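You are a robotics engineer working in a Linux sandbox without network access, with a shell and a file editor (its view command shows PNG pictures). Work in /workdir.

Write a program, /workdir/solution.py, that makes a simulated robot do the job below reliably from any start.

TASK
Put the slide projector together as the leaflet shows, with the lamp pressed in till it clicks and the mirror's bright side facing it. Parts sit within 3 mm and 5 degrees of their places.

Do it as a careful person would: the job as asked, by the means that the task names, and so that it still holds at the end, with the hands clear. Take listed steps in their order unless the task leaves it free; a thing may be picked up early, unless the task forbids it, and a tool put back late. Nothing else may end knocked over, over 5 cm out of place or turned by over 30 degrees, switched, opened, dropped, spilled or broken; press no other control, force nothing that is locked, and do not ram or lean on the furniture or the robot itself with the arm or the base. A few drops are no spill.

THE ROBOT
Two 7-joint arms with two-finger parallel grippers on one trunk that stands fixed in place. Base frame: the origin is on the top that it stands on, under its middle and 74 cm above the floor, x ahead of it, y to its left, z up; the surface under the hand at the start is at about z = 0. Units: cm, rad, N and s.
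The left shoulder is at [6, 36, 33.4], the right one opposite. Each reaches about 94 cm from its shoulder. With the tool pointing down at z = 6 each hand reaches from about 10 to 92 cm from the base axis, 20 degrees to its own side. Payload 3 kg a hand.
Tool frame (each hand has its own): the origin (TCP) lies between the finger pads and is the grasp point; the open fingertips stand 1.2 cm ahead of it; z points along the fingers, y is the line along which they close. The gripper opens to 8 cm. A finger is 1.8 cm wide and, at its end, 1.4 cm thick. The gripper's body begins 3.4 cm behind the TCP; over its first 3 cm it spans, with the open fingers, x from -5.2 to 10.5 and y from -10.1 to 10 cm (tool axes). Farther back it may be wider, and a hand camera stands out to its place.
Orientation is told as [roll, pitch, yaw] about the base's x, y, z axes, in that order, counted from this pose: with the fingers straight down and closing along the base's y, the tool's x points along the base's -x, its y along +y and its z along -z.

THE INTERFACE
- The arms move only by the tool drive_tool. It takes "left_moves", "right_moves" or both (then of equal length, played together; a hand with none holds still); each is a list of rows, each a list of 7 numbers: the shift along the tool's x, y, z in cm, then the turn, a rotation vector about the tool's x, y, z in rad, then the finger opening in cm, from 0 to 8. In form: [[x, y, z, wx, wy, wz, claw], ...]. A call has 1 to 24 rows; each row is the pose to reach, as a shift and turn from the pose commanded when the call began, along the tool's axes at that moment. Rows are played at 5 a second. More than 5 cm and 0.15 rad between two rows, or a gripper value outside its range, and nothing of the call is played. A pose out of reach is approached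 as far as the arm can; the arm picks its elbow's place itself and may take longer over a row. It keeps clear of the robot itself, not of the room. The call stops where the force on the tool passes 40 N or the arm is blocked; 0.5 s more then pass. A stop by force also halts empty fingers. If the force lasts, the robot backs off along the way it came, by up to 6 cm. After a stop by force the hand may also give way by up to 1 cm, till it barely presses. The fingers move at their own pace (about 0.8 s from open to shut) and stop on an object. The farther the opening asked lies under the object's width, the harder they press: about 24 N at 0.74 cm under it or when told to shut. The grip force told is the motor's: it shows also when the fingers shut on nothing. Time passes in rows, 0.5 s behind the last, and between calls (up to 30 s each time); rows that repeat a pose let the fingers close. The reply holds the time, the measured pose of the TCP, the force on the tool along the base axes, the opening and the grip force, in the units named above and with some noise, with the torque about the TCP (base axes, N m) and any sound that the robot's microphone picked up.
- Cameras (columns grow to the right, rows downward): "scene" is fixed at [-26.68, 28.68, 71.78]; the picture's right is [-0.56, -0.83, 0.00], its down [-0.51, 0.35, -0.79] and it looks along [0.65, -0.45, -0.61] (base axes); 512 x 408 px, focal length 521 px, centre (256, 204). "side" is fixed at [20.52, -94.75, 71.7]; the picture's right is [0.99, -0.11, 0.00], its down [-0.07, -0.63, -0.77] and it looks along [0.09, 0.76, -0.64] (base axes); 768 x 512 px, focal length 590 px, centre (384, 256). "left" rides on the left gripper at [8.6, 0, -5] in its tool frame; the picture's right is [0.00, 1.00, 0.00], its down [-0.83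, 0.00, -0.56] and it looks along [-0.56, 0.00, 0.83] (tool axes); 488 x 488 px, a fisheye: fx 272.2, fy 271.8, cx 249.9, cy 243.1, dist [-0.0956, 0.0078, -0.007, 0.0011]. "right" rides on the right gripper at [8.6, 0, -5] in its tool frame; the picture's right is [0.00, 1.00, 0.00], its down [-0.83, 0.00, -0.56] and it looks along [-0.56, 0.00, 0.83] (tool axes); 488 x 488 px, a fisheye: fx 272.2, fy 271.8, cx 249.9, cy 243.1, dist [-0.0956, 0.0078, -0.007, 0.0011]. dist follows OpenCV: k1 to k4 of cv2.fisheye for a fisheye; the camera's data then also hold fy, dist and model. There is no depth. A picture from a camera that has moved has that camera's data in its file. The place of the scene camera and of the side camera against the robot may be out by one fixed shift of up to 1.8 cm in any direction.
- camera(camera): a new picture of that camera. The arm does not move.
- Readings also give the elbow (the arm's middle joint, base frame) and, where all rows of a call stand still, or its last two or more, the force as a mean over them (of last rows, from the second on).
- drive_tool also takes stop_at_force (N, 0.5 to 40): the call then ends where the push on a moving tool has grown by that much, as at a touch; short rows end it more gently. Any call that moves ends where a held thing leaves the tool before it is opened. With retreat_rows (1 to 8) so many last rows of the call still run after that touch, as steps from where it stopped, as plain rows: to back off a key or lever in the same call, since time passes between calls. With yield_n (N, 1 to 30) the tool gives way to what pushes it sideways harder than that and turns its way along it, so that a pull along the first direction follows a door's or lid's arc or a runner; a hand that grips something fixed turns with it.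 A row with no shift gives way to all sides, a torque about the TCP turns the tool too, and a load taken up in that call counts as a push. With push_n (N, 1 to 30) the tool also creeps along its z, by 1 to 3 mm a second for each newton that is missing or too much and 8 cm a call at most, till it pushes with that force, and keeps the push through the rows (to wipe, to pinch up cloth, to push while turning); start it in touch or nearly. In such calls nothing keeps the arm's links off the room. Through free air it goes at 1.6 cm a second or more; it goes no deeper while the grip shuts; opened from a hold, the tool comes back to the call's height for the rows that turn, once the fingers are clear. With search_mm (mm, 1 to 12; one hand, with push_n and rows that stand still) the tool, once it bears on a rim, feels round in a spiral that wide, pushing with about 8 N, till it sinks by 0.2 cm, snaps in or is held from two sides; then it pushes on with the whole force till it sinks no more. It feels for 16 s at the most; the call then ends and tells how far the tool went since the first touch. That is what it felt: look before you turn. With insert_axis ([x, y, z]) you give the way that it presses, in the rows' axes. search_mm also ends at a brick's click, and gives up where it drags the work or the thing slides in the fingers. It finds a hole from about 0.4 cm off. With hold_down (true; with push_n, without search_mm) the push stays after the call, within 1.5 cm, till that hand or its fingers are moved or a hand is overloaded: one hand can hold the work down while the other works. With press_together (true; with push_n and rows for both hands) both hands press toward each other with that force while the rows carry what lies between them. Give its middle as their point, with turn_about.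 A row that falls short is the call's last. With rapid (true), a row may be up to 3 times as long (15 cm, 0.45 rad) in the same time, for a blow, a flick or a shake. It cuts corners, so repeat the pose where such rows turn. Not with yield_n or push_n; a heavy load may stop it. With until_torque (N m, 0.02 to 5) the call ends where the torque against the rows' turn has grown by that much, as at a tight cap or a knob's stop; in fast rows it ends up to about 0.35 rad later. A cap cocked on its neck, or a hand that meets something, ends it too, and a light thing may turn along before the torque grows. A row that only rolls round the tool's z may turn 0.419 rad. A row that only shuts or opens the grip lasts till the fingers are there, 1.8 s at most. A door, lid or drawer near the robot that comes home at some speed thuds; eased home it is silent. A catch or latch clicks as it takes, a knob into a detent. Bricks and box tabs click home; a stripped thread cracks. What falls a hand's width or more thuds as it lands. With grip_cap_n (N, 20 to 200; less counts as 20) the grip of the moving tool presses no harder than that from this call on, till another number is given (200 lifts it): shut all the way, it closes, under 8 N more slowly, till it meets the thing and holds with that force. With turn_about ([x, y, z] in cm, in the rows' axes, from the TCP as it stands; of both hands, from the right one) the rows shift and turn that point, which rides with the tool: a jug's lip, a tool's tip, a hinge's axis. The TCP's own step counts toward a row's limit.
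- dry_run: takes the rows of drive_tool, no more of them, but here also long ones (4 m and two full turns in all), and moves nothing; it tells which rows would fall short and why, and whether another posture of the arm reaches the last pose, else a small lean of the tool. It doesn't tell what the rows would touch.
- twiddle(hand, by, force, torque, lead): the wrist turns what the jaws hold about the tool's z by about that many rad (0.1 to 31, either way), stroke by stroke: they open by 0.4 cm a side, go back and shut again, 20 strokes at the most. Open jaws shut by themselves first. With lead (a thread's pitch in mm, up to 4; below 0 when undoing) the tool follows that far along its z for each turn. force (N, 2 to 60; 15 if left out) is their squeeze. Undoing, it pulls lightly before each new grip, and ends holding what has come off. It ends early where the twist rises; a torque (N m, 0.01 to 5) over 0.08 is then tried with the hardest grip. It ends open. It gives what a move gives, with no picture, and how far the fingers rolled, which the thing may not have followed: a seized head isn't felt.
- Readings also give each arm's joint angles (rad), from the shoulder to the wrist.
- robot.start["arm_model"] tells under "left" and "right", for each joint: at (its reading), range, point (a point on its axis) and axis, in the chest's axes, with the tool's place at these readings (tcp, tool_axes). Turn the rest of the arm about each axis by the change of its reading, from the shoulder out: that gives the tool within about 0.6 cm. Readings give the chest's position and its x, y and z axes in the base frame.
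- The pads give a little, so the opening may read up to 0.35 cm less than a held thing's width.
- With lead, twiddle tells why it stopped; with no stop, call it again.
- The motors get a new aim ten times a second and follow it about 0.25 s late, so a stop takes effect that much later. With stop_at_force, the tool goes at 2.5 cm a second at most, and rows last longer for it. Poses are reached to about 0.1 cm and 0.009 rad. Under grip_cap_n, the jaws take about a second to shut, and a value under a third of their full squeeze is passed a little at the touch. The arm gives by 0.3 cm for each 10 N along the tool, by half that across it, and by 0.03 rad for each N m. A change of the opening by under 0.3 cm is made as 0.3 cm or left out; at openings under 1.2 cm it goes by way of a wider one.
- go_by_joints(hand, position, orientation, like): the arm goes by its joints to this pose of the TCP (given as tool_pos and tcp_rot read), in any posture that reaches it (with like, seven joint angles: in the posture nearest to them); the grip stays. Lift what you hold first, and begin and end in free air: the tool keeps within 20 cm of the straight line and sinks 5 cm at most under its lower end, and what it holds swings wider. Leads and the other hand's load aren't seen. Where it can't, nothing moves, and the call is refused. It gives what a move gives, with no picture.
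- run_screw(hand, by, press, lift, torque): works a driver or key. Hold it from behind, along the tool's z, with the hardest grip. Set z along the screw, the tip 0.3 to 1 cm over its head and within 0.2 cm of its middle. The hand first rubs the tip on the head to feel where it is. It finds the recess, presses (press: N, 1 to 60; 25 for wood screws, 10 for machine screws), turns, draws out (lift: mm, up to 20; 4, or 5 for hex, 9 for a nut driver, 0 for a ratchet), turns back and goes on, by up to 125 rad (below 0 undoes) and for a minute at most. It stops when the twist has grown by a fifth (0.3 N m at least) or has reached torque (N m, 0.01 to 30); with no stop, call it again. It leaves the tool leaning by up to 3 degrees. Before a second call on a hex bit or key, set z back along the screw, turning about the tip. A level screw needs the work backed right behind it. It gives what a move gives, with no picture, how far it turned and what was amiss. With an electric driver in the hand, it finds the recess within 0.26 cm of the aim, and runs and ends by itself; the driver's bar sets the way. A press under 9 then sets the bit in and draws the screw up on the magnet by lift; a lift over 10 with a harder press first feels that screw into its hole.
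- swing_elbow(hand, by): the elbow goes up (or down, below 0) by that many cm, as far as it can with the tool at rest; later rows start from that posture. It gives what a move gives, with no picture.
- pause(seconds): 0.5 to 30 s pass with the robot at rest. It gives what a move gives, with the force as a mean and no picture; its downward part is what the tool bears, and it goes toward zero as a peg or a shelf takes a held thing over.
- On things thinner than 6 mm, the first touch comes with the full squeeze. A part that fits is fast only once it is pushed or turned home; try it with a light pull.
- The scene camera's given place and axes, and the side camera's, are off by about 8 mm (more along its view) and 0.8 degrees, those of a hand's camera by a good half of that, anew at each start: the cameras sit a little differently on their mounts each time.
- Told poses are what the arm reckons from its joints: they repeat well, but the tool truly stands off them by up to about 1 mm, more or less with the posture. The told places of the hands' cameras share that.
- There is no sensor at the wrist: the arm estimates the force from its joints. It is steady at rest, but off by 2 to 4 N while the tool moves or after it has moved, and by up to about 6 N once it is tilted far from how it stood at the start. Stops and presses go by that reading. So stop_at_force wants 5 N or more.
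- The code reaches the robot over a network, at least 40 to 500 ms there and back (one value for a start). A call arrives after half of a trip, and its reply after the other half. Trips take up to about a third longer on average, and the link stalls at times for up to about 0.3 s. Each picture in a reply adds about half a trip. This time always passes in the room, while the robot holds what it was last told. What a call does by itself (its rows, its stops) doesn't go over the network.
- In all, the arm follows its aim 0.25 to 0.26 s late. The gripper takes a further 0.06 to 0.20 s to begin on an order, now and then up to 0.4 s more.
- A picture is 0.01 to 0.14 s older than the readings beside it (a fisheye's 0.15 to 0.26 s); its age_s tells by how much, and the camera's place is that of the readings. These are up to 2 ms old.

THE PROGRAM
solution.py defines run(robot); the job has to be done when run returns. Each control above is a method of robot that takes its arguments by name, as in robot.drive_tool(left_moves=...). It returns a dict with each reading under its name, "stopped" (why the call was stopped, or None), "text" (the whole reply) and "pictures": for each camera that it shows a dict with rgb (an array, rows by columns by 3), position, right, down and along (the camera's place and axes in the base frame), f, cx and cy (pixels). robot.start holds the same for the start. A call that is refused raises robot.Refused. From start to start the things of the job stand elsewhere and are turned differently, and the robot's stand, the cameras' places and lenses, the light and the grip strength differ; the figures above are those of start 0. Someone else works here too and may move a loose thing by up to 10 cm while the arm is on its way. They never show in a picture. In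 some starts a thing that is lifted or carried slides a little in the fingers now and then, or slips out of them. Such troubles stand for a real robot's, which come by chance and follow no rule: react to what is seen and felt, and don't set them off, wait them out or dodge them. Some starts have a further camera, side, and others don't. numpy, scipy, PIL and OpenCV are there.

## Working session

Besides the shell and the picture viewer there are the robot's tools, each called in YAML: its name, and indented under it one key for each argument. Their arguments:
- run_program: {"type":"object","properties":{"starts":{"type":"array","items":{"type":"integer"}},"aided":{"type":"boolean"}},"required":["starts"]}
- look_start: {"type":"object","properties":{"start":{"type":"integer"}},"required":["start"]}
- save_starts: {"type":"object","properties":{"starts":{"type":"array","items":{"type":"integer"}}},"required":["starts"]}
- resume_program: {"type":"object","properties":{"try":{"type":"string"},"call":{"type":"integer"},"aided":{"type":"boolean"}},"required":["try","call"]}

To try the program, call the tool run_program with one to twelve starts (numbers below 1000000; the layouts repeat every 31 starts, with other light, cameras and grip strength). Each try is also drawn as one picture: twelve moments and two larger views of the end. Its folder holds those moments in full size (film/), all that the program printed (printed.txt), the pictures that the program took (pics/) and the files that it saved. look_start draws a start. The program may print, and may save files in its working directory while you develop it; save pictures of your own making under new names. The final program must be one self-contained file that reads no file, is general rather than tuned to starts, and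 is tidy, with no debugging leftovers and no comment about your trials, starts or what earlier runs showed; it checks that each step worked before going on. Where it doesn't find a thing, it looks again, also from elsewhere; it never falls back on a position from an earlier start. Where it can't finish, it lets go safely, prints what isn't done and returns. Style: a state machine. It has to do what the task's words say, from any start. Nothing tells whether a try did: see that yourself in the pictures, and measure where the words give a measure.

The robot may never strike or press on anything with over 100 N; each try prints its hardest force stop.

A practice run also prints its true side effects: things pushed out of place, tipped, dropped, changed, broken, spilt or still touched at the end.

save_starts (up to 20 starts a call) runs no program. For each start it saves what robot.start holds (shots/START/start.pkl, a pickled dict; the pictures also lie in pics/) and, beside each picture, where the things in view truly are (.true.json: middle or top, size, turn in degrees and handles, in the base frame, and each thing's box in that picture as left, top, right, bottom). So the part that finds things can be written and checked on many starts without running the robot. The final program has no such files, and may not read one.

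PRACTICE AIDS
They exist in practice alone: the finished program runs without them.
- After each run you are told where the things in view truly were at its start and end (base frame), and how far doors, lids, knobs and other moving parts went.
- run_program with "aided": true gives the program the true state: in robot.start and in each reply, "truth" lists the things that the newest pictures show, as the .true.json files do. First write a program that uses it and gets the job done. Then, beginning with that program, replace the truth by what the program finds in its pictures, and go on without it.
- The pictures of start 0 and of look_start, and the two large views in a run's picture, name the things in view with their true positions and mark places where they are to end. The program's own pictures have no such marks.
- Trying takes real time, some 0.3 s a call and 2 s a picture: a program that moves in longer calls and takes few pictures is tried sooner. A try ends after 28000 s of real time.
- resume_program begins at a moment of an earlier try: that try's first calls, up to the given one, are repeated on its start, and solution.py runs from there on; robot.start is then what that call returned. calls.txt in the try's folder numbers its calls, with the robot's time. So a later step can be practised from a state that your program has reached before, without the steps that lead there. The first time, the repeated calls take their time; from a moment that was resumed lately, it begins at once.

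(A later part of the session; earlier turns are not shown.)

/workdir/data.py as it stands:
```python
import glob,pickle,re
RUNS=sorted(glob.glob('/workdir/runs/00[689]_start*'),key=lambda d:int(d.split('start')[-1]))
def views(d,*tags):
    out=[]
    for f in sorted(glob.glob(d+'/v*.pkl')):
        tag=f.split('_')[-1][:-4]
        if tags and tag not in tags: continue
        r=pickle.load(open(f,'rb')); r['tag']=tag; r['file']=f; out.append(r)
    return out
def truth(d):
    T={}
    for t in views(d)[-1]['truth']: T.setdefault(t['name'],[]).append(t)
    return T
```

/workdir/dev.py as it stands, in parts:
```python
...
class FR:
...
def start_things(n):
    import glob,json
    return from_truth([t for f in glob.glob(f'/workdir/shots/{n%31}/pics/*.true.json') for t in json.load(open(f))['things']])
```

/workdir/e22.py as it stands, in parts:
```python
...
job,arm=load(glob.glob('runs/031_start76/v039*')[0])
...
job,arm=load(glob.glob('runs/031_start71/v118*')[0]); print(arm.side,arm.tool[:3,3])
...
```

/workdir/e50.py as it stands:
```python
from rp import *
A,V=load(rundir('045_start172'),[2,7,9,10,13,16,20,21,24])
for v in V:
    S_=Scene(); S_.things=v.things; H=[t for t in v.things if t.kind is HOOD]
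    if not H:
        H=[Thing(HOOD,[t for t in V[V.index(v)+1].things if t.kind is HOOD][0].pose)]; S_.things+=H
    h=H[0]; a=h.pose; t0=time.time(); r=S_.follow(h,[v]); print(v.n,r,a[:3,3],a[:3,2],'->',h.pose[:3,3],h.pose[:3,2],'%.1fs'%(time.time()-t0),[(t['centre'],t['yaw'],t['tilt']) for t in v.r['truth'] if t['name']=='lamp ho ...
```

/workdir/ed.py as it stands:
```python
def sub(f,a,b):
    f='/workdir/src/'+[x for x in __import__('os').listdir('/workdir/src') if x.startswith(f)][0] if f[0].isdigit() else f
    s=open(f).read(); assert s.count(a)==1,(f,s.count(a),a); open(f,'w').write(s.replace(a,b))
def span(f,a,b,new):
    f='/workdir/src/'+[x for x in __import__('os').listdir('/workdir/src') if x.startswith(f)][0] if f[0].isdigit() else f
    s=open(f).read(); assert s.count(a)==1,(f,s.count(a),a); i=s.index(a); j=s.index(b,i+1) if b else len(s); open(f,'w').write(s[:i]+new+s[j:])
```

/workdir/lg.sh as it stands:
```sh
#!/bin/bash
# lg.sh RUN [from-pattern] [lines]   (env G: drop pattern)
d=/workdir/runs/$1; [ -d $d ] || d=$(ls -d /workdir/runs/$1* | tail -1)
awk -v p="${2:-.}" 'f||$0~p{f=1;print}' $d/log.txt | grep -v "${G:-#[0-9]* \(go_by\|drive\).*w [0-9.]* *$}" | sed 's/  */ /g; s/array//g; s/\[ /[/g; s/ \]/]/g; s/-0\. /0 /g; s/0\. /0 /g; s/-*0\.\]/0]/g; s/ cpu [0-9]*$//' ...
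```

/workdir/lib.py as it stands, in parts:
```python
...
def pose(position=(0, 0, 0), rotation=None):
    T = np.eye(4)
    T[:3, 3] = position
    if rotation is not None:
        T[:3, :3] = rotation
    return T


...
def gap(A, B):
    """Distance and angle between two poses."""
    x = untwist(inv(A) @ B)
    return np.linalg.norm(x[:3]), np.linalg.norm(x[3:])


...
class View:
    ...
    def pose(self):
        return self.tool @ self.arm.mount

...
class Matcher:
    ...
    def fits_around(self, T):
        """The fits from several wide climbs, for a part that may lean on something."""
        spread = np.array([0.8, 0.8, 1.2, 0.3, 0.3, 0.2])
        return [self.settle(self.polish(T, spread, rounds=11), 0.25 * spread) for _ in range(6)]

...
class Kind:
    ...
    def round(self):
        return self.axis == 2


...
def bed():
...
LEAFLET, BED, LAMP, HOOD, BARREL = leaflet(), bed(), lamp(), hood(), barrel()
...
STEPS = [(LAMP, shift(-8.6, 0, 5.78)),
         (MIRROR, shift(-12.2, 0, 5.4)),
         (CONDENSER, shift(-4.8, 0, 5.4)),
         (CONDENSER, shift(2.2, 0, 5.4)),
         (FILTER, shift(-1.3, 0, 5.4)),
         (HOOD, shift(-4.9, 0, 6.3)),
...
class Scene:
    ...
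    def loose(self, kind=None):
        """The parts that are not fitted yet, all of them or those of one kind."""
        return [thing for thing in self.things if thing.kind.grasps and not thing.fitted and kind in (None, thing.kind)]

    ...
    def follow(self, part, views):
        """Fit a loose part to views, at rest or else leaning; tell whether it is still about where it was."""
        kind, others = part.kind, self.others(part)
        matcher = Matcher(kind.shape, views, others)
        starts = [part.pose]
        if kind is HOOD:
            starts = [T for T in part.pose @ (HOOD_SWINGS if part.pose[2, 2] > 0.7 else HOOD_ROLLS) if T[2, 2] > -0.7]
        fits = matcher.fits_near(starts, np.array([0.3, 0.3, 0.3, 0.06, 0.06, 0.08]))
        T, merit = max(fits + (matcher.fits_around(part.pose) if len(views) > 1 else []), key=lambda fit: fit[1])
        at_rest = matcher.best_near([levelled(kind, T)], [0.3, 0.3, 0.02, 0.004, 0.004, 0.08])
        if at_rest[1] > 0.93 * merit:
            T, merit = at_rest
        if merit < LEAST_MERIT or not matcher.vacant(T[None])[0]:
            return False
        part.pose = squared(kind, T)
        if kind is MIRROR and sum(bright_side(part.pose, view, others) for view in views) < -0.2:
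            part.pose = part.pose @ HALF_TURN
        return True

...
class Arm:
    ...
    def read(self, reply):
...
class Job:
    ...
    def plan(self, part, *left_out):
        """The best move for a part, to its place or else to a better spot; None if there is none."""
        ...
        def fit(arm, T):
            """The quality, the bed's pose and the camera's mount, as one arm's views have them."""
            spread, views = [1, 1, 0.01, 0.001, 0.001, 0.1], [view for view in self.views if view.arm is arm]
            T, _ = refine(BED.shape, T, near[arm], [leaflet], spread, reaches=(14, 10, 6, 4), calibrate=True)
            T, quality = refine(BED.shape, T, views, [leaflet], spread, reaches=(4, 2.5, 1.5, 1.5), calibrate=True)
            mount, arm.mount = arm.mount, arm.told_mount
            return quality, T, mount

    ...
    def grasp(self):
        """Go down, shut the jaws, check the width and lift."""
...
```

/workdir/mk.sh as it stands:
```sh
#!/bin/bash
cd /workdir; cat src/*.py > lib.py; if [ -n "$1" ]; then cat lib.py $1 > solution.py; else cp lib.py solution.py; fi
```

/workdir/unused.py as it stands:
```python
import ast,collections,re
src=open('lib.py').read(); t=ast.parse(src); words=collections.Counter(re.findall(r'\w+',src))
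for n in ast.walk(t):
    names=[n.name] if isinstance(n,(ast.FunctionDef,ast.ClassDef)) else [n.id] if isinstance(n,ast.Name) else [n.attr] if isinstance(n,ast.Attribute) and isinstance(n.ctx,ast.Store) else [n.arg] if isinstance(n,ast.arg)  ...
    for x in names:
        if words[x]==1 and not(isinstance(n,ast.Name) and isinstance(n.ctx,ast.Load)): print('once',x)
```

```bash
cd /workdir && export OMP_NUM_THREADS=1 && python - <<'E'
from ed import *
sub('28',"""        T, merit = max(fits + (matcher.fits_around(part.pose) if len(views) > 1 else []), key=lambda fit: fit[1])
""","""        fits += matcher.fits_around(part.pose) if len(views) > 1 else []
        T, merit = max(fits, key=lambda fit: fit[1] * (1 if gap(fit[0], part.pose)[1] < 1.2 else 0.88))
""")
E
./mk.sh && python e50.py && ./mk.sh t1.py && sed -n 1,40p tail.py
```

```text
2 True [  9.139 -16.609   3.499] [-0.844 -0.537  0.   ] -> [  9.092 -16.574   3.501] [-0.845 -0.535  0.002] 0.5s [([8.2, -17.2, 3.5], 122.0, 90)]
7 True [ 15.188 -13.094   3.499] [-0.32  -0.948 -0.001] -> [ 15.221 -13.045   3.497] [-0.318 -0.948  0.002] 0.5s [([14.9, -14.2, 3.5], 161.0, 90)]
9 True [15.16  -9.934  3.732] [0.078 0.996 0.048] -> [ 14.732 -10.12    3.497] [-0.073 -0.997 -0.001] 0.5s [([14.7, -11.3, 3.5], 176.0, 90)]
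10 True [ 14.738 -10.015   3.494] [0.074 0.997 0.001] -> [ 14.74  -10.15    3.502] [-0.073 -0.997  0.   ] 0.5s [([14.7, -11.3, 3.5], 176.0, 90)]
13 True [ 14.753 -11.451   3.506] [-0.194 -0.981  0.   ] -> [ 14.855 -11.433   3.501] [-0.191 -0.982  0.002] 0.5s [([14.6, -12.5, 3.5], 169.0, 90)]
16 True [16.575 -8.541  3.501] [-0.208 -0.978 -0.001] -> [16.601 -8.573  3.511] [-0.207 -0.978 -0.002] 0.4s [([16.4, -9.7, 3.5], 168.0, 90)]
20 True [57.103 30.693  4.115] [-1.    -0.005 -0.01 ] -> [57.496 30.735  3.899] [0.001 0.    1.   ] 0.5s [([57.5, 30.7, 5.1], 90.0, 0)]
21 True [57.405 30.758  3.874] [-0.995 -0.003 -0.098] -> [57.529 30.693  3.905] [ 0.001 -0.     1.   ] 0.5s [([57.5, 30.7, 5.1], 90.0, 0)]
24 True [57.548 30.622  3.898] [ 0. -0.  1.] -> [57.451 30.598  3.909] [0.    0.002 1.   ] 0.6s [([57.5, 30.7, 5.1], 90.0, 0)]

# ---- development wrapper ----
import pickle, time, sys
np.set_printoptions(precision=2,suppress=True,linewidth=200)
LOG=open('log.txt','w'); NV=[0]; STATE=['']; JOB=[None]; TRUTH={}
def log(*a): print(*a,file=LOG,flush=True)
class Spy:
    def __init__(s,r): s.r=r; s.start=r.start; s.Refused=r.Refused; s.n=0
    def __getattr__(s,n):
        def f(**kw):
            s.n+=1
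            try: rep=getattr(s.r,n)(**kw)
            except s.r.Refused as e: log('   REFUSED',n,str(e)[:200]); raise
            if 'truth' in rep: TRUTH['t']=rep['truth']
            if n=='dry_run':
                if 'short' in rep['text']: log('   dry',rep['text'][:250])
            elif n!='camera':
                side=kw.get('hand') or ('left' if 'left_moves' in kw else 'right'); g=lambda k:np.array(rep[side+'_'+k])
                st=rep['stopped'] or ''; st='TOUCH' if 'as much as was asked' in st else ('STOP '+st[st.find('):')+2:][:90] if st else '')
                log('   #%d %s %s t%.0f'%(s.n,n[:5],side[0],rep['t']),g('tool_pos'),'F',g('wrist_force').round(0),'w',g('grip_width'),st,'HEARD '+str(rep['heard']) if rep.get('heard') else '')
            elif rep.get('heard'): log('   HEARD',rep['heard'])
            return rep
        return f
_View=View.__init__
def _view(self,arm,pic):
    _View(self,arm,pic); j=JOB[0]; self.n=NV[0]
    pickle.dump(dict(pic=pic,side=arm.side,tool=arm.tool,q=arm.joints,oq=arm.other.joints,width=arm.width,mount=arm.mount,truth=TRUTH.get('t'),step=j.step,
        things=[(t.kind.name,t.pose,t.fitted) for t in j.scene.things],held=arm.held and arm.held.kind.name,grip=arm.grip),open(f'v{NV[0]:03d}_{STATE[0]}.pkl','wb')); log('   view',NV[0]); NV[0]+=1
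View.__init__=_view
FITS=[]
_best=Matcher.fits_near
def _b(self,*a,**k):
    r=_best(self,*a,**k); FITS.append('%.2f'%max(f[1] for f in r)); return r
Matcher.fits_near=_b
def _tilt(k,T): return '%.2f'%gap(squared(k,T),levelled(k,T))[1]
_fol=Scene.follow
def _f(self,part,view):
    FITS.clear(); T=part.pose; r=_fol(self,part,view); log('      follow',part.kind.name,r,*FITS,part.pose[:3,3],'tilt',_tilt(part.kind,part.pose),'moved %.2f %.2f'%misfit(part.kind,T,part.pose)); return r
Scene.follow=_f
_fh=Scene.follow_held
```

resume_program:
  try: "043_start172"
  call: 216
  aided: true

```text
start 172: the program ran to its end; ended at 820 s after 232 calls; force stops 0; side effects: none; picture: runs/050_start172/film.png
truly, at the start (base frame, cm): lamp mirror middle [42.7, 16.5, 4.3], turned -90.0 degrees; condenser lens middle [42.7, 8.5, 4.3], turned -90.0 degrees; heat filter middle [33.7, 16.5, 4.3], turned -90.0 degrees; condenser lens middle [33.7, 8.5, 4.3], turned -90.0 degrees; slide carrier middle [24.7, 8.5, 4.3], turned -90.0 degrees; lens barrel middle [45.1, -28.9, 2.1], turned -162.0 degrees; lamp hood middle [18.0, -19.1, 5.1], turned 96.0 degrees; projector lamp middle [38.1, 25.3, 1.3], turned 5.0 degrees; projector leaflet middle [61.1, -17.9, 13.3], turned -92.0 degrees; projector bed middle [33.7, -15.0, 2.9], turned -90.0 degrees; projector glass board middle [33.7, 12.5, 1.1], turned -90.0 degrees; projector hood board middle [31.7, -47.3, 1.7], turned -85.0 degrees
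truly, at the end (base frame, cm): lamp mirror middle [33.7, -2.8, 5.9], turned -90.0 degrees; condenser lens middle [33.7, -10.2, 5.9], turned -90.0 degrees; heat filter middle [33.7, -13.7, 5.9], turned -90.0 degrees; condenser lens middle [33.7, -17.2, 5.9], turned -90.0 degrees; slide carrier middle [33.7, -21.2, 5.9], turned -90.0 degrees; lens barrel middle [33.7, -26.9, 5.4], turned -90.0 degrees; lamp hood middle [33.6, -10.2, 7.5], turned -90.0 degrees; projector lamp middle [33.7, -6.4, 5.8], turned -87.0 degrees
truly, parts that move: record player platter turns from 0 (shut) to 360 (open) degrees: -0 at the start, -0 to -0 on the way, -0 at the end
hood: the left arm does not get through
hood: it has slipped out of the fingers
hood: it has slipped out of the fingers
hood: it lies otherwise than planned for
hood: fitted
slide carrier: fitted
lens barrel: fitted
The projector is assembled.
```

```bash
cd /workdir && ./lg.sh 050_start172 . 150
```

```text
seek hood
 view 0
 search hood 0.50 (([9.11, -16.63, 3.47]), ([-0.53, 0.84, 0])) 2s
 view 1
 follow hood True 0.52 0.52 [9.14 -16.6 3.5] tilt 0.00 moved 0.05 0.03
choose hood
 move hood left relay w 7.7 rough [0 -3.45 -0.05] [-0.3 0.96 0] take [9.18 -16.57 6.95] [0.16 -0.25 -0.96] 8.0 put [57.96 27.03 6.95] [0.21 0.21 -0.96] 8
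approach hood
 REFUSED go_by_joints it found no way there; nothing moved
 REFUSED go_by_joints it found no way there; nothing moved
 REFUSED go_by_joints it found no way there; nothing moved
 REFUSED go_by_joints it found no way there; nothing moved
TROUBLE the left arm does not get through
recover hood
choose hood
 move hood right relay w 7.7 rough [4. -3.45 -0.05] [-0.3 0.96 0] take [7.03 -13.2 6.95] [0.16 -0.25 -0.96] 8.0 put [55.14 24.2 6.95] [0.21 0.21 -0.96] 8
approach hood
 view 2
 follow hood True 0.62 0.62 [9.04 -16.61 3.5] tilt 0.00 moved 0.09 0.00
grasp hood
check_grip hood
 view 3
 held True 0.49 0.49 [0 0.06 -0.02 0 0 0]
carry hood
check_grip hood
 view 4
 held True 0.38 0.51 [-0.03 0 0.12 0.01 -0.07 0]
lower hood
 #51 drive r t515 [55.18 24.36 7.08] F [-1. 0 1.] w 7.68 TOUCH 
 above 0.02 [0.07 0.11]
release hood
choose hood
 move hood left relay w 3.4 rough [-3.7 0 5.45] [0 0.61 -0.8] take [64.47 25.75 3.5] [-0.56 0.56 -0.61] 5.2 put [58. 23.29 9.35] [-0.61 0 -0.8] 4.4
approach hood
 view 5
 follow hood True 0.69 0.63 [57.99 27.01 3.5] tilt 0.00 moved 0.02 0.00
grasp hood
check_grip hood
 view 6
 held True 0.47 0.54 [0.08 0.06 -0.04 0 0 0]
carry hood
check_grip hood
 view 7
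 held True 0.48 0.48 [-0.02 0.01 0 0 0 0]
lower hood
 #82 drive l t573 [57.95 23.32 9.43] F [-1. 1. 2.] w 3.36 TOUCH 
 above 0.05 [0.02 -0.04]
release hood
choose hood
 move hood left final w 7.0 [0 0 2.95] [-0.3 0 -0.96] take [58. 26.99 6.85] [0 -0.3 -0.96] 8.0 put [33.65 -10.1 9.28] [0 0.29 -0.96] 8
approach hood
 view 8
 follow hood True 0.64 0.64 [57.91 27.01 3.91] tilt 0.00 moved 0.10 0.00
grasp hood
 #97 drive l t600 [57.95 26.97 17.92] F [1. 0 1.] w 5.28 STOP the held thing left the tool; the commanded pose is now the measured one 
TROUBLE it has slipped out of the fingers
recover hood
check_grip hood
 view 9
TROUBLE it has slipped out of the fingers
recover hood
choose hood
seek hood
 view 10
 search hood 0.57 (([64.15, 26.5 , 3.58]), ([-0.2 , -0.98, -0.01])) 3s
 view 11
 follow hood True 0.64 0.58 [64.24 26.44 3.5] tilt 0.00 moved 0.13 0.02
choose hood
 move hood left relay w 3.4 rough [-3.7 -0.42 5.26] [0 0.93 -0.36] take [70.15 28.98 3.91] [-0.36 0.07 -0.93] 5.2 put [55.09 29.31 9.16] [0.66 0.66 -0.36] 4.4
approach hood
 view 12
 follow hood True 0.58 0.57 [64.31 26.29 3.49] tilt 0.00 moved 0.17 3.14
TROUBLE it lies otherwise than planned for
recover hood
choose hood
 move hood left relay w 3.4 rough [-3.7 0.42 5.26] [0 -0.93 -0.36] take [68.7 21.59 3.9] [-0.36 0.08 -0.93] 5.2 put [58.42 30.69 9.16] [-0.93 0 -0.36] 4.4
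approach hood
 view 13
 follow hood True 0.66 0.66 [64.29 26.28 3.49] tilt 0.00 moved 0.02 0.00
grasp hood
 #120 drive l t641 [68.74 21.58 4.32] F [-3. -1. 2.] w 5.23 TOUCH 
check_grip hood
 view 14
 held True 0.44 0.45 [-0.09 0.06 -0.01 0 -0.03 -0.01]
carry hood
check_grip hood
 view 15
 held True 0.56 0.56 [-0.03 0.01 0.06 0 0 0]
lower hood
 #135 drive l t670 [58.93 30.61 9.31] F [-2. 0 -2.] w 3.34 TOUCH 
 above 0.01 [0.02 -0.01]
release hood
choose hood
 move hood left final w 7.0 [0 0 2.95] [-0.3 0 -0.96] take [58. 26.99 6.85] [0 0.3 -0.96] 8.0 put [33.65 -10.1 9.28] [0 0.29 -0.96] 8
approach hood
 view 16
 follow hood True 0.61 0.61 [57.88 26.93 3.91] tilt 0.00 moved 0.14 0.00
grasp hood
check_grip hood
 view 17
 held True 0.45 0.45 [0.03 0.07 -0.03 0 0 0]
carry hood
check_grip hood
 view 18
 held True 0.45 0.46 [0 0 0.01 0 0 0]
line_up hood
 bedfit [0 0]
lower hood
 #160 drive l t712 [33.58 -10.18 9.28] F [1. 0 -1.] w 6.96 TOUCH 
 above 0.05 [0 -0.05]
release hood
inspect hood
 view 19
 sits hood True 0.49 0.49 [0.03 -0.04 0 0 0 0] 
advance hood
choose slide carrier
 move slide carrier left final w 5.6 [0 0 1.25] [0.3 0 -0.96] take [24.67 8.47 5.05] [0 0.3 -0.96] 7.4 put [33.66 -21.2 6.69] [0 0.29 -0.96] 6.6
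approach slide carrier
 view 20
 follow slide carrier True 0.63 0.59 [24.7 8.52 3.8] tilt 0.00 moved 0.06 0.01
grasp slide carrier
check_grip slide carrier
 view 21
 held True 0.71 0.72 [0.01 0.07 -0.04 0 -0.01 0]
carry slide carrier
check_grip slide carrier
 view 22
 held True 0.69 0.70 [0.02 0.01 0 0 0 0]
line_up slide carrier
 bedfit [0 0]
lower slide carrier
 #186 drive l t753 [33.61 -21.23 6.67] F [-1. 0 2.] w 5.59 TOUCH 
 above -0.00 [0.03 -0.01]
release slide carrier
inspect slide carrier
 view 23
 sits slide carrier True 0.61 0.64 [-0.02 0 -0.01 0 -0.01 0] 
advance slide carrier
choose lens barrel
 move lens barrel right final w 4.3 [0 0 2.6] [0.97 0 0.26] take [42.74 -29.72 2.21] [-0.25 -0.08 -0.96] 6.1 put [33.67 -29.44 5.44] [-0.25 -0.26 -0.93] 5.3
approach lens barrel
 view 24
 follow lens barrel True 0.45 0.46 [45.26 -28.95 2.15] tilt 0.00 moved 0.05 0.01
grasp lens barrel
check_grip lens barrel
 view 25
 held True 0.37 0.37 [0.16 0.01 -0.1 0 0.01 0]
carry lens barrel
check_grip lens barrel
 view 26
```

View /workdir/runs/050_start172/film.png

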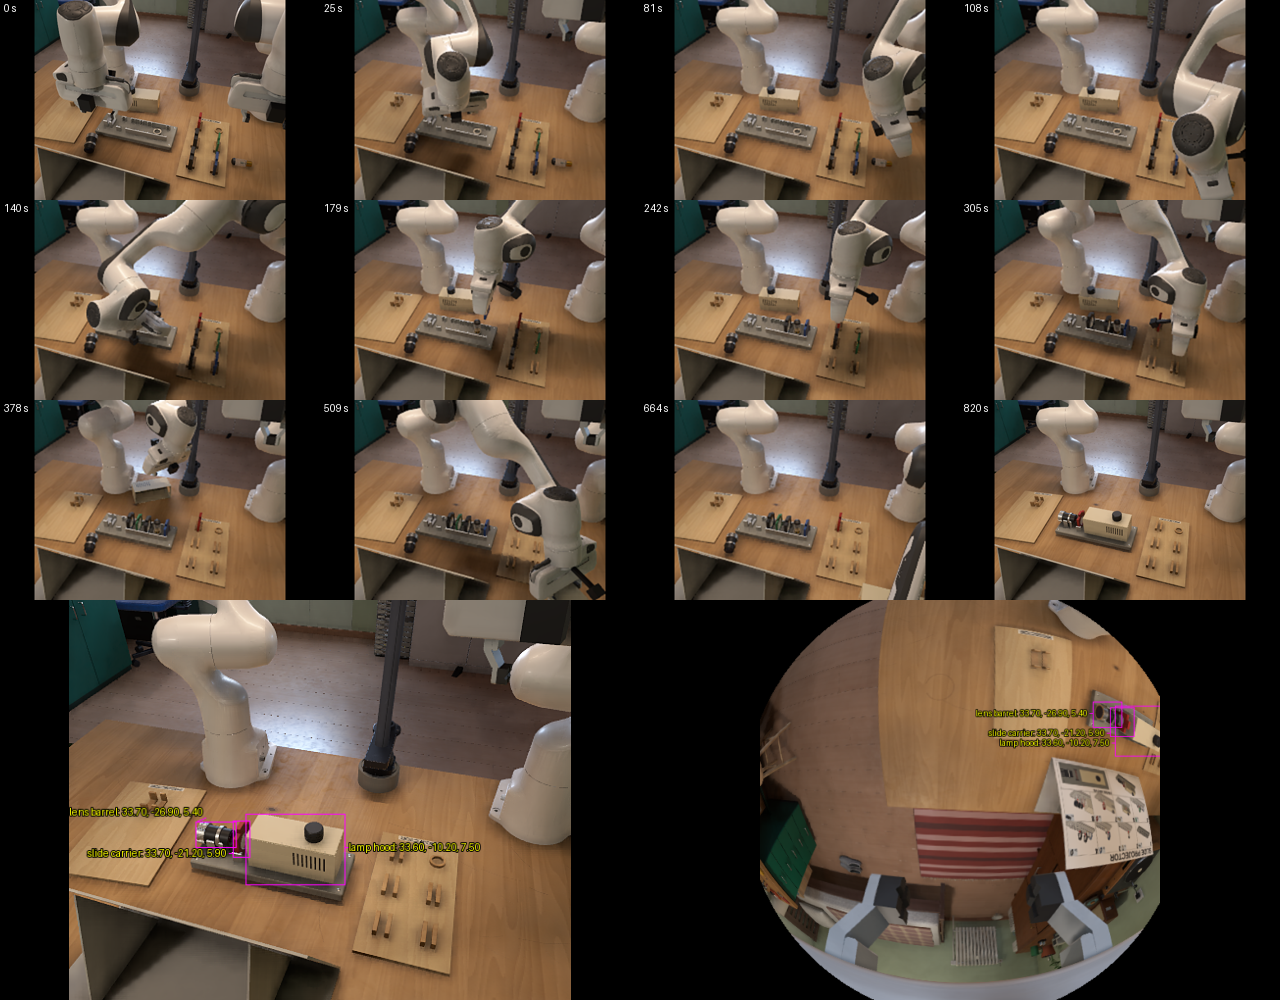

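```bash
cd /workdir && ./mk.sh && cat e43.py && python unused.py; awk 'length>120' solution.py | wc -l; md5sum solution.py; grep -n "open(\|pickle\|truth\|log(" solution.py
```

```text
# coverage of plans for fallen parts
from dev import *
import sys, multiprocessing as mp
def setup(n, name):
    j=Job(FR(n)); th=start_things(n); j.scene.things=th; j.bed=[t for t in th if t.kind is BED][0]
    kind=KINDS[name]
    for k,(kd,goal) in enumerate(STEPS):
        if kd is kind: break
        p=[t for t in th if t.kind is kd and not t.fitted][0]; p.pose=j.bed.pose@goal; p.fitted=True; j.fitted[k]=p
    j.part=[t for t in th if t.kind is kind and not t.fitted][0]
    return j
def case(a,DBG=False):
    name,seed=a; r=np.random.default_rng(seed)
    for _ in range(50):
        n=int(r.integers(31))
        try: j=setup(n,name); break
        except IndexError: pass
    p=j.part; kind=p.kind; home=p.pose[:2,3].copy(); goal=j.bed.pose[:2,3]
    obs=joined([j.scene.obstacles(p),STAND])
    while True:
        c=home+r.uniform()*(goal-home)+r.normal(0,9,2); rest=kind.rests[r.integers(1,len(kind.rests))]
        for lev in (0,0.8):
            T=flat(*c,lev,r.uniform(0,6.28))@rest
            ok=box_gaps((shift(z=.1)@T)[None],kind.solid,obs)[0]>0.03 and c[0]>3 and (lev==0 or point_gaps(np.array([[*c,.4]]),obs)[0]<0)
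            if ok: break
        if ok: break
    p.pose=T
    if DBG: return j
    t0=time.time(); m=j.plan(p); how='plan' if not m or m.grasp.width<7.5 else 'wall'
    if not m:
        try: j.make_room(); m=j.move; how='aside' if j.part is not p else 'drag'
        except Trouble: how='NONE'
    return name,seed,n,how,T[:3,3].round(1),round(math.degrees(heading(T[:,2]))),round(time.time()-t0), (m.arm.side,(m.target-T)[:2,3].round(0),round(gap(m.target,T)[1],1)) if m else ''
if __name__=='__main__':
    name=sys.argv[1]; seeds=eval(sys.argv[2])
    with mp.Pool(int(sys.argv[3])) as P: R=P.map(case,[(name,s) for s in seeds],1)
    import collections; print(name,collections.Counter(r[3] for r in R),'max s',max(r[6] for r in R))
    for r in R:
        if r[3]!='plan': print(*r)
0
81bcfd3d3f081dff4a050459b0cdf082  solution.py
416:        light = np.log(cv2.GaussianBlur(self.rgb, (0, 0), 0.7) + 3)
```

```bash
cd /workdir && cat src/30_arm.py && cat dev.py
```

```text
# --------------------------------------------------------------------------
# Moving an arm
# --------------------------------------------------------------------------

class Trouble(Exception):
    """A step went wrong; the job looks again and goes on."""


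def robot_stand():
    """The mast between the arms, and their feet."""
    solids = [boxes((-5, 5, -5, 5, 0, 7), (-14, 7.3, -3.2, 3.2, 7, 11)),
              moved(shift(-0.2, 0, 9) @ turn(EY, -0.22), boxes((-2.2, 2.2, -2, 2, 0, 100)))]
    for y in (-36, 36):
        solids.append(moved(shift(y=y), boxes((-10, 6, -9.6, 9.6, 0, 4), (-8, 12, -6, 6, 0, 12))))
    return joined(solids)


STAND = robot_stand()
# The robot keeps its hands this far from the upright axes of its arms.
POSTS, POST_RADIUS = np.array([(6, y, z) for y in (-36, 36) for z in range(2, 24, 4)], float), 10.2
OPEN_HAND = hand_solid(8)
TABLE = boxes((-50, 120, -130, 80, -10, 0))
# The room around the table is not surveyed, so the arms stay within these bounds.
FENCE = joined([boxes((-90, 130, 47.5, 70, 0, 150), (-90, -34, -130, 70, 0, 150),
                      (-90, 130, -130, -100, 0, 150), (88, 130, -130, 70, 0, 150))])
# Between tasks the hands keep above anything that may stand on the table.
ANY_PART = boxes((-20, 80, -100, 50, -10, 11))
SAFE_HEIGHT = 13.0
# The parts are light, and a part that catches on something then slides in the fingers before harm is done.
GRIP_FORCE = 25
PARKED = {'left': np.array([0.1, -0.45, 0.25, 2.1, 0.0, 1.45, 0.0]),
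          'right': np.array([0.35, -0.7, -0.8, 2.1, -0.45, 1.55, -0.4])}


def drawn_off(T):
    """The tool 2 cm farther up, by a way on which open fingers do not brush what lies between them."""
    return pose(2 * unit(EZ - T[2, 1] * T[:3, 1])) @ T


class Arm:
    """One arm: its readings, its camera, and moves that keep clear of what is known."""

    def __init__(self, robot, side):
        self.robot, self.side = robot, side
        self.chain = Chain(side, robot.start)
        self.other = None
        self.opening = 8.0
        self.held, self.grip = None, None
        self.shunned = []
        self.random = np.random.default_rng(0)
        self.read(robot.start)
        self.aim = self.tool
        camera = robot.start['pictures'][side]
        self.told_mount = inv(self.tool) @ frame(camera['position'], camera['along'], camera['right'])
        self.mount, self.wood = self.told_mount, WOOD

    def read(self, reply):
        get = lambda name: np.array(reply[f'{self.side}_{name}'], float)
        self.tool = pose(get('tool_pos'), Rotation.from_euler('xyz', get('tcp_rot')).as_matrix()) @ TOOL_DOWN
        self.joints, self.force = get('joint angles'), get('wrist_force')
        self.width = float(get('grip_width'))
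        self.stopped, self.heard = reply.get('stopped') or '', reply.get('heard') or ''
        if self.held:
            self.held.pose = self.tool @ self.grip

    def check_held(self):
        if self.held and (self.width < 0.2 or 'left the tool' in self.stopped):
            raise Trouble('it has slipped out of the fingers')

    # Planning

    def solid(self, opening=None):
        """The hand and its load, in the tool frame."""
        load = [moved(self.grip, self.held.kind.solid)] if self.held else []
        return joined([hand_solid(self.width if opening is None else opening)] + load)

    def in_sight(self):
        """The parts of the robot that may stand in the way of this hand's camera."""
        hand = joined([moved(self.tool, hand_solid(self.width)), moved(self.other.tool, self.other.solid()), STAND])
        balls = np.concatenate([self.chain.balls(self.joints)[:6], self.other.chain.balls(self.other.joints)])
        radii = np.r_[ARM_BALLS[:6, 4], ARM_BALLS[:, 4]]
        return joined([hand, (np.array([pose(ball) for ball in balls]), 0.9 * np.outer(radii, [1, 1, 1]))])

    def room(self, q, obstacles, solid=None, other=None):
        """Clearance of each posture, the other arm parked or as given; with a solid, the hand's too."""
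        q = np.atleast_2d(q)
        other = PARKED[self.other.side] if other is None else other
        balls, others, radii = self.chain.balls(q), self.other.chain.balls(other), ARM_BALLS[:, 4]
        around = joined([obstacles, STAND, TABLE, FENCE, moved(self.other.chain.tool(other), OPEN_HAND)])
        gaps = (point_gaps(balls[:, 7:], around) - radii[7:]).min(1)
        apart = np.linalg.norm(balls[:, 7:, None] - others, axis=-1) - radii[7:, None] - radii
        gaps = np.minimum(gaps, apart.min((1, 2)) - 1)
        apart = np.linalg.norm(balls[:, 17:, None] - balls[:, None, :9], axis=-1) - radii[17:, None] - radii[:9]
        gaps = np.minimum(gaps, apart.min((1, 2)))
        tools = self.chain.tool(q)
        near = np.concatenate([balls[:, :10], np.broadcast_to(others, balls.shape)], 1)
        near = (near - tools[:, None, :3, 3]) @ tools[:, :3, :3]
        gaps = np.minimum(gaps, (point_gaps(near, solid or OPEN_HAND) - np.r_[radii[:10], radii]).min(1) - 2.3)
        return np.minimum(gaps, box_gaps(tools, solid, around)) if solid else gaps

    def strain(self, q, near=None):
        """How awkward postures are: near a limit, twisted, stretched, shunned, or far from another."""
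        slack = np.minimum(q - self.chain.low, self.chain.high - q)
        cost = (np.maximum(0.4 - slack, 0) ** 2).sum(-1) * 12 + 0.35 * q[..., 2] ** 2 + 0.1 * q[..., 4] ** 2
        cost += 0.3 * np.maximum(np.abs(q[..., 0]) - 1.3, 0) ** 2 + 4 * np.maximum(1.1 - q[..., 3], 0) ** 2
        cost += sum(4 * np.maximum(1 - np.linalg.norm(q - other, axis=-1) / 1.5, 0) for other in self.shunned)
        return cost if near is None else cost + 0.08 * ((q - near) ** 2).sum(-1)

    def trespass(self, T):
        """The cost of reaching over to the other arm's side, or in close to the robot's stand."""
        over = max(0, -np.sign(self.chain.shoulder[1]) * T[1, 3])
        return 0.06 * max(0, over - 10) + (0.1 + 0.04 * over) * max(0, 16 - T[0, 3])

    def ease(self, T, near=None):
        """The least cost of a tool pose, whatever is in the way."""
        return self.strain(self.chain.postures(T, 80), near).min(initial=math.inf) + self.trespass(T)

    def posture_for(self, T, obstacles, near=None, solid=None):
        """(cost, posture) of the easiest clear posture at a tool pose, or None."""
        q = self.chain.postures(T)
        q = q[(self.chain.slack(q) > 0.06) & (q[:, 3] > 0.75)]
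        if not len(q):
            return None
        cost = self.strain(q, near) + self.trespass(T)
        order = np.argsort(cost)
        order = order[np.unique((np.linspace(0, 1, 20) ** 2 * (len(order) - 1)).astype(int))]
        gaps = self.room(q[order], obstacles, solid)
        cost = np.where(gaps > 1.0, cost[order] + 0.4 * np.maximum(3.5 - gaps, 0), np.inf)
        best = np.argmin(cost)
        return (cost[best], q[order[best]]) if np.isfinite(cost[best]) else None

    def viewpoint(self, target, distance, obstacles, dislike=lambda camera: 0):
        """(cost, posture) that shows a point to the hand's camera from above, or None."""
        options = []
        for yaw, lean, roll, (scale, high) in itertools.product(
                np.arange(14) * math.tau / 14, (-0.15, 0.15, 0.45, 0.75), (0, -0.35, 0.35), ((1, 0.2), (1.35, 0.3))):
            ray = scale * distance * np.array([0, -math.sin(high), math.cos(high)])
            T = pose(target) @ turn(EZ, yaw) @ turn(EY, lean) @ turn(EX, roll) @ TOOL_DOWN
            T = T @ pose(-apply(HAND_CAMERA, ray))
            camera = T @ HAND_CAMERA
            slant = 1 - unit(camera[:3, 3] - target)[2]
            options.append((dislike(camera) + 3 * (scale - 1) + 0.3 * abs(roll) + 3 * slant + (1 + camera[2, 2]), T))

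        def weigh(T):
            sight = np.linspace(target, (T @ HAND_CAMERA)[:3, 3], 12)[3:]
            clear = point_gaps(sight, STAND).min() > 1
            return clear and self.posture_for(T, obstacles, self.joints, self.solid())

        return cheapest(options, weigh, lambda T: self.ease(T, self.joints), 10)

    def route(self, goal, obstacles):
        """Way points in joint space to a posture: straight, in a low arch, or else round about; or none."""
        ends, solid, other = np.array([self.joints, goal]), self.solid(), self.other.joints
        sink = min(0, box_gaps(self.chain.tool(ends), solid, ANY_PART).min() - 2)
        obstacles = joined([obstacles, moved(shift(z=sink), ANY_PART)])
        at_ends = self.room(ends, obstacles, solid, other) - 0.25

        def reach(a, b):
            """How far the arm gets from one posture toward another; only near a tight end is the margin less."""
            steps = np.linspace(a, b, 2 + int(np.abs(b - a).max() / 0.035))
            for first in range(0, len(steps), 16):
                q = steps[first:first + 16]
                margin = (at_ends + 1.5 * np.linalg.norm(q[:, None] - ends, axis=-1)).min(1, initial=1.75)
                blocked = np.flatnonzero(self.room(q, obstacles, solid, other) <= margin)
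                if len(blocked):
                    return steps[max(0, first + blocked[0] - 3)]
            return b

        def free(a, b):
            return reach(a, b) is b

        if free(self.joints, goal):
            return [goal]
        parked = np.append(PARKED[self.side][:6], ends[:, 6].mean())
        arches = ([self.chain.follow(q, [shift(z=rise) @ self.chain.tool(q)]) for q in points]
                  for rise, points in itertools.product((3, 6, 10, 16), ([ends.mean(0)], ends)))
        arches = ([path[-1] for path in arch] for arch in arches if all(path is not None for path in arch))
        bends = ([q + s * (parked - q)] for s in (0.3, 0.6, 1) for q in np.linspace(*ends, 5)[1:4])
        for points in itertools.chain(arches, bends):
            path = [self.joints, *points, goal]
            if self.chain.slack(np.array(points)).min() > 0.05 and all(map(free, path, path[1:])):
                return path[1:]
        path, short, at = self.detour(goal, reach), [], 0
        while at < len(path) - 1:
            at = next(n for n in range(len(path) - 1, at, -1) if n == at + 1 or free(path[at], path[n]))
            short.append(path[at])
        return short

    def detour(self, goal, reach):
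        """Way points found by two random trees that grow toward each other, by joint moves and by tool moves."""
        trees = [[[self.joints]], [[goal]]]
        for k in range(1000):
            first, second = trees[::1 if k % 2 else -1]
            if k % 4 < 2:
                aim = self.joints + self.random.uniform() * (goal - self.joints)
                aim = aim + (0.15 + k / 1500) * self.random.uniform(-1, 1, 7) * [1, 1.5, 1, 1.5, 1.5, 1.5, 2]
                aim[:6] += self.random.uniform(0, 0.7) * (PARKED[self.side] - aim)[:6]
            else:
                tips = (first[n][-1] for n in self.random.integers(len(first), size=3))
                tip = max(tips, key=lambda q: np.linalg.norm(q - first[0][0]))
                path = self.chain.follow(tip, [pose(self.random.normal((3, 0, 2), 6)) @ self.chain.tool(tip)])
                aim = tip if path is None else path[-1]
            aim = np.clip(aim, self.chain.low + 0.1, self.chain.high - 0.1)
            for tree in (first, second):
                branch = min(tree, key=lambda branch: np.linalg.norm(branch[-1] - aim))
                aim = reach(branch[-1], aim)
                tree.append([*branch, aim])
            if first[-1][-1] is second[-1][-1]:
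                return trees[0][-1] + trees[1][-1][-2::-1]
        return []

    # Acting

    def travel(self, goal, obstacles):
        """Go by the joints to a posture; one that is not reached is shunned from then on."""
        path = [self.joints]
        for point in self.route(goal, obstacles):
            count = math.ceil((np.abs(point - path[-1]) / [0.9, 0.9, 0.9, 0.9, 1.2, 1.2, 2.4]).max() + 1e-9)
            path.extend(np.linspace(path[-1], point, count + 1)[1:])
        if not (path[1:] and all(map(self.go_by_joints, path, path[1:]))):
            self.aim = self.tool
            self.check_held()
            self.shunned.append(goal)
            raise Trouble(f'the {self.side} arm does not get through')

    def go_by_joints(self, begin, end, halvings=2):
        """Tell whether one stretch of a route was made; a refused one is halved, and in the end driven straight."""
        T, middle = self.chain.tool(end), (begin + end) / 2
        angles = Rotation.from_matrix((T @ TOOL_DOWN)[:3, :3]).as_euler('xyz')
        try:
            self.read(self.robot.go_by_joints(hand=self.side, position=T[:3, 3].tolist(),
                                              orientation=angles.tolist(), like=end.tolist()))
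        except self.robot.Refused:
            if not halvings:
                return self.drive(T)
            return self.go_by_joints(begin, middle, halvings - 1) and self.go_by_joints(middle, end, halvings - 1)
        self.aim = T
        return not self.stopped and gap(T, self.tool)[0] < 1

    def can_drive(self, poses):
        """Whether the robot itself finds the straight way through the poses within reach."""
        rows = [untwist(inv(self.aim) @ T).tolist() + [self.opening] for T in poses]
        return 'would fall short' not in self.robot.dry_run(**{f'{self.side}_moves': rows})['text']

    def drive(self, goal, opening=None, step=3.0, rest=0, give=1.0, **options):
        """Move the tool straight to a pose; tell whether it got there, within the give allowed."""
        if opening is not None:
            self.opening = float(opening)
        while True:
            x = untwist(inv(self.aim) @ goal)
            count = max(1, math.ceil(max(np.linalg.norm(x[:3]) / step, np.linalg.norm(x[3:]) / 0.12)))
            rows = [(x * min(k, count) / count).tolist() + [self.opening] for k in range(1, count + rest + 1)][:24]
            self.read(self.robot.drive_tool(**{f'{self.side}_moves': rows}, **options))
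            self.aim = self.aim @ twist(np.array(rows[-1][:6]))
            if self.stopped or gap(self.aim, self.tool)[0] > give:
                self.aim = self.tool
                return False
            if count <= 24:
                return True

    def set_jaws(self, opening, force=GRIP_FORCE):
        self.drive(self.aim, opening, rest=2, grip_cap_n=force)

    def feel_down(self):
        """Press the load down, feeling round for its seat."""
        self.drive(self.aim, rest=1, push_n=14, search_mm=4, insert_axis=(-self.aim[2, :3]).tolist())
        self.aim = self.tool

    def clearance(self):
        """The height of the lowest point of the hand and its load."""
        return box_gaps(self.tool[None], self.solid(), TABLE, far=100)[0]

    def rise(self):
        """Go straight up to the safe height."""
        if self.clearance() < SAFE_HEIGHT - 1:
            self.drive(shift(z=SAFE_HEIGHT - self.clearance()) @ self.aim, step=1)

    def let_go(self, opening):
        self.held = None
        self.set_jaws(opening)
        self.drive(drawn_off(self.aim), step=1)

    def lay_down(self):
        """Go straight down till the load or the hand touches, let go and rise again."""
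        self.drive(shift(z=-self.clearance()) @ self.aim, step=0.5, stop_at_force=6)
        self.let_go(min(8, self.width + 2))
        self.rise()

    def look(self):
        """A picture from the hand's camera, taken at rest."""
        self.drive(self.aim)
        picture = self.robot.camera(camera=self.side)['pictures'][self.side]
        return View(self, picture)


import lib as S, pickle, numpy as np, cv2, math, time
from lib import *
from data import *
from cam import save, grid
np.set_printoptions(precision=3,suppress=True,linewidth=200)
class FR:
    def __init__(s,n): s.start=pickle.load(open(f'/workdir/shots/{n%31}/start.pkl','rb'))
KINDS=dict(bed=BED,leaflet=LEAFLET,lamp=LAMP,hood=HOOD,barrel=BARREL,mirror=MIRROR,condenser=CONDENSER,filter=FILTER,carrier=CARRIER,hood_board=HOOD_BOARD,glass_board=GLASS_BOARD)
SHAPES={k:v.shape for k,v in KINDS.items()}
def Th(name,T):
    t=Thing(KINDS[name],T); t.name=name; return t
def num(d): return int(d.split('start')[-1])
def session(d,cal=True):
    fr=FR(num(d)); A={k:Arm(fr,k) for k in('left','right')}; A['left'].other,A['right'].other=A['right'],A['left']
    V=[]
    for r in views(d):
        a=A[r['side']]; a.tool,a.joints,a.width=r['tool'],r['q'],r['width']; a.other.joints=r['oq']; a.other.tool=a.other.chain.tool(r['oq'])
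        v=View(a,r['pic']); v.tag=r['tag']; v.side=r['side']; V.append(v)
    if cal:
        M=pickle.load(open('/workdir/mounts.pkl','rb'))[num(d)]
        for k in A: A[k].mount=M[k]
    return A,V
NAMES={'lamp mirror':'mirror','condenser lens':'condenser','heat filter':'filter','slide carrier':'carrier','lens barrel':'barrel','lamp hood':'hood','projector lamp':'lamp','projector leaflet':'leaflet','projector hood board':'hood_board','projector glass board':'glass_board','projector bed':'bed'}
def true_things(d):
    out=[]
    for n,ts in truth(d).items():
        if n not in NAMES: continue
        for t in ts:
            k=NAMES[n]; c=t['centre']; y=math.radians(t['yaw'])
            if k in('bed','hood_board','glass_board'): T=flat(c[0],c[1],0,y)
            elif k=='leaflet': T=flat(c[0],c[1],0,y+math.pi/2)@shift(-9.65)
            elif k=='hood': T=flat(c[0],c[1],c[2]-1.15,y)
            elif k in('barrel','lamp'): T=flat(*c,y)@turn(EY,math.pi/2)
            else: T=flat(c[0],c[1],c[2]-.5,y)
            th=Th(k,T); th.t=t; out.append(th)
    return out
def overlay(v,items,scale=2,crop=None,reach=0):
    im=cv2.resize(v.rgb.clip(0,255).astype(np.uint8),None,fx=scale,fy=scale,interpolation=cv2.INTER_CUBIC)
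    for th in items:
        P,px,ac,col=v.outline(th.kind.shape,th.pose,[o for o in items if o is not th])
        for p in px: cv2.circle(im,tuple((((p+.5)*scale-.5)*16).astype(int)),12,(0,255,255),-1,cv2.LINE_AA,4)
        if reach and len(px):
            off,cl=v.find_edges(px,ac,col,reach)
            for p,c in zip(px+off[:,None]*ac,cl):
                if c>.1: cv2.circle(im,tuple((((p+.5)*scale-.5)*16).astype(int)),12,(255,0,int(255*c)),-1,cv2.LINE_AA,4)
    if crop is not None:
        u=(v.pixels(apply(inv(v.pose),crop[0]))*scale).astype(int); r=crop[1]*scale
        im=cv2.copyMakeBorder(im,r,r,r,r,0); u=u.clip(0,488*scale); im=im[u[1]:u[1]+2*r,u[0]:u[0]+2*r]
    return np.ascontiguousarray(im)
def from_truth(ts):
    out=[]
    for t in ts:
        if t['name'] not in NAMES: continue
        k=NAMES[t['name']]; c=t['centre']; y=math.radians(t['yaw'])
        if k in('bed','hood_board','glass_board'): T=flat(c[0],c[1],0,y)
        elif k=='leaflet': T=flat(c[0],c[1],0,y+math.pi/2)@shift(-9.65)
        elif k=='hood': T=flat(c[0],c[1],c[2]-1.15,y)
        elif k in('barrel','lamp'): T=flat(*c,y)@turn(EY,math.pi/2)
        else: T=flat(c[0],c[1],c[2]-.5,y)
        th=Th(k,T); th.t=t
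        if not any(o.name==k and gap(o.pose,T)[0]<.5 for o in out): out.append(th)
    return out
def start_things(n):
    import glob,json
    return from_truth([t for f in glob.glob(f'/workdir/shots/{n%31}/pics/*.true.json') for t in json.load(open(f))['things']])
```

```bash
cd /workdir && export OMP_NUM_THREADS=1 && cat > e52.py <<'E'
from dev import *
import sys, multiprocessing as mp, resource
def case(n):
    j=Job(FR(n)); th=start_things(n); j.scene.things=th; j.bed=[t for t in th if t.kind is BED][0]; out=[]; t00=time.time()
    for k,(kd,goal) in enumerate(STEPS):
        ps=j.scene.loose(kd)
        if not ps: out.append('?'); j.fitted[k]=True; continue
        m=None
        for p in ps:
            m=j.plan(p)
            if m: break
        out.append('NONE' if not m else m.arm.side[0]+('' if m.final else '*')+('W' if m.grasp.width>7.5 else ''))
        p.pose=j.bed.pose@goal; p.fitted=True; j.fitted[k]=p
    return n,' '.join(out),round(time.time()-t00),resource.getrusage(resource.RUSAGE_SELF).ru_maxrss//1000
if __name__=='__main__':
    with mp.Pool(2) as P:
        for r in P.imap(case,range(31)): print(*r,flush=True)
E
timeout 570 python e52.py
```

```text
0 r* r l l l r* r* r 93 72
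1 r* l l l r r l l 9 72
2 r l l l l r l l* 12 126
3 r l l l l r l l* 7 126
4 l* l l l r l l r* 19 137
5 r* l l l l r l r* 15 137
6 r* l l l r l l r 6 137
7 l l l l r r l r* 7 137
8 l* l l l r r l l* 11 137multiprocessing.pool.RemoteTraceback: 
"""
Traceback (most recent call last):
  File "/workdir/e52.py", line 4, in case
    j=Job(FR(n)); th=start_things(n); j.scene.things=th; j.bed=[t for t in th if t.kind is BED][0]; out=[]; t00=time.time()
                                                               ~~~~~~~~~~~~~~~~~~~~~~~~~~~~~~~~^^^
IndexError: list index out of range
"""

The above exception was the direct cause of the following exception:

Traceback (most recent call last):
  File "/workdir/e52.py", line 17, in <module>
    for r in P.imap(case,range(31)): print(*r,flush=True)
             ~~~~~~^^^^^^^^^^^^^^^^
IndexError: list index out of range
```

```bash
cd /workdir && export OMP_NUM_THREADS=1 && python - <<'E'
s=open('e52.py').read()
s=s.replace("j.scene.things=th; j.bed=","j.scene.things=th\n    if not any(t.kind is BED for t in th): return n,'no bed in the saved pictures'\n    j.bed=")
open('e52.py','w').write(s)
E
timeout 280 python e52.py > o_v3.txt; cp final_v2.py lib.py; timeout 280 python e52.py > o_v2.txt; ./mk.sh; paste o_v2.txt o_v3.txt | column -t -s$'\t'
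```

```text
bash: column: command not found
```

```bash
cd /workdir && paste o_v2.txt o_v3.txt | expand -t 45; md5sum solution.py
```

```text
0 r* r l l l r* l r 14 72                    0 r* r l l l r* r* r 96 73
1 r* l l l r r l l 10 73                     1 r* l l l r r l l 10 73
2 r l l l l r l l* 13 127                    2 r l l l l r l l* 13 126
3 r l l l l r l l* 8 78                      3 r l l l l r l l* 8 126
4 l* l l l r l l r* 19 135                   4 l* l l l r l l r* 19 137
5 r* l l l l r l r* 15 127                   5 r* l l l l r l r* 16 137
6 r* l l l r l l r 6 127                     6 r* l l l r l l r 6 137
7 l l l l r r l r* 7 135                     7 l l l l r r l r* 7 137
8 l* l l l r r l l* 11 127                   8 l* l l l r r l l* 11 137
9 no bed in the saved pictures               9 no bed in the saved pictures
10 r l l l l r l r* 8 135                    10 r l l l l r l r* 8 137
11 r l l l l r l r 3 127                     11 r l l l l r l r 2 73
12 l l l l r r l r* 6 135                    12 l l l l r r l r* 6 137
13 l* l l l r r l r* 12 142                  13 l* l l l r r l r* 12 138
14 l* l l l r r* l r 15 135                  14 l* l l l r r* l r 15 137
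15 r* l l l l r* l* l* 129 142               15 r* l l l l r* l* l* 128 138
16 l l l l r r l l* 7 135                    16 l l l l r r l l* 7 137
17 l* l l l r l l r 6 135                    17 l* l l l r l l r 6 137
18 l* l l l r r l l* 11 135                  18 l* l l l r r l l* 12 137
19 l* l l l r r l r 8 135                    19 l* l l l r r l r 8 137
20 r l l l l r l r 2 135                     20 r l l l l r l r 2 137
21 l* l l l r r l r 7 135                    21 l* l l l r r l r 7 137
22 l* l l l r r l r* 13 135                  22 l* l l l r r l r* 13 137
23 l* l l l r r l l 8 135                    23 l* l l l r r l l 7 137
24 r* l l l r r l r 9 135                    24 r* l l l r r l r 9 137
25 r* l l l l r l r* 12 135                  25 r* l l l l r l r* 11 137
26 r* l l l l r l l 13 135                   26 r* l l l l r l l 13 137
27 r* l l l l r* l r* 17 135                 27 r* l l l l r* l r* 16 137
28 l* l l l r r l r* 13 135                  28 l* l l l r r l r* 12 137
29 l* l l l r r l l* 10 142                  29 l* l l l r r l l* 10 138
30 r* l l l r r l l 11 135                   30 r* l l l r r l l 12 137
81bcfd3d3f081dff4a050459b0cdf082  solution.py
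```

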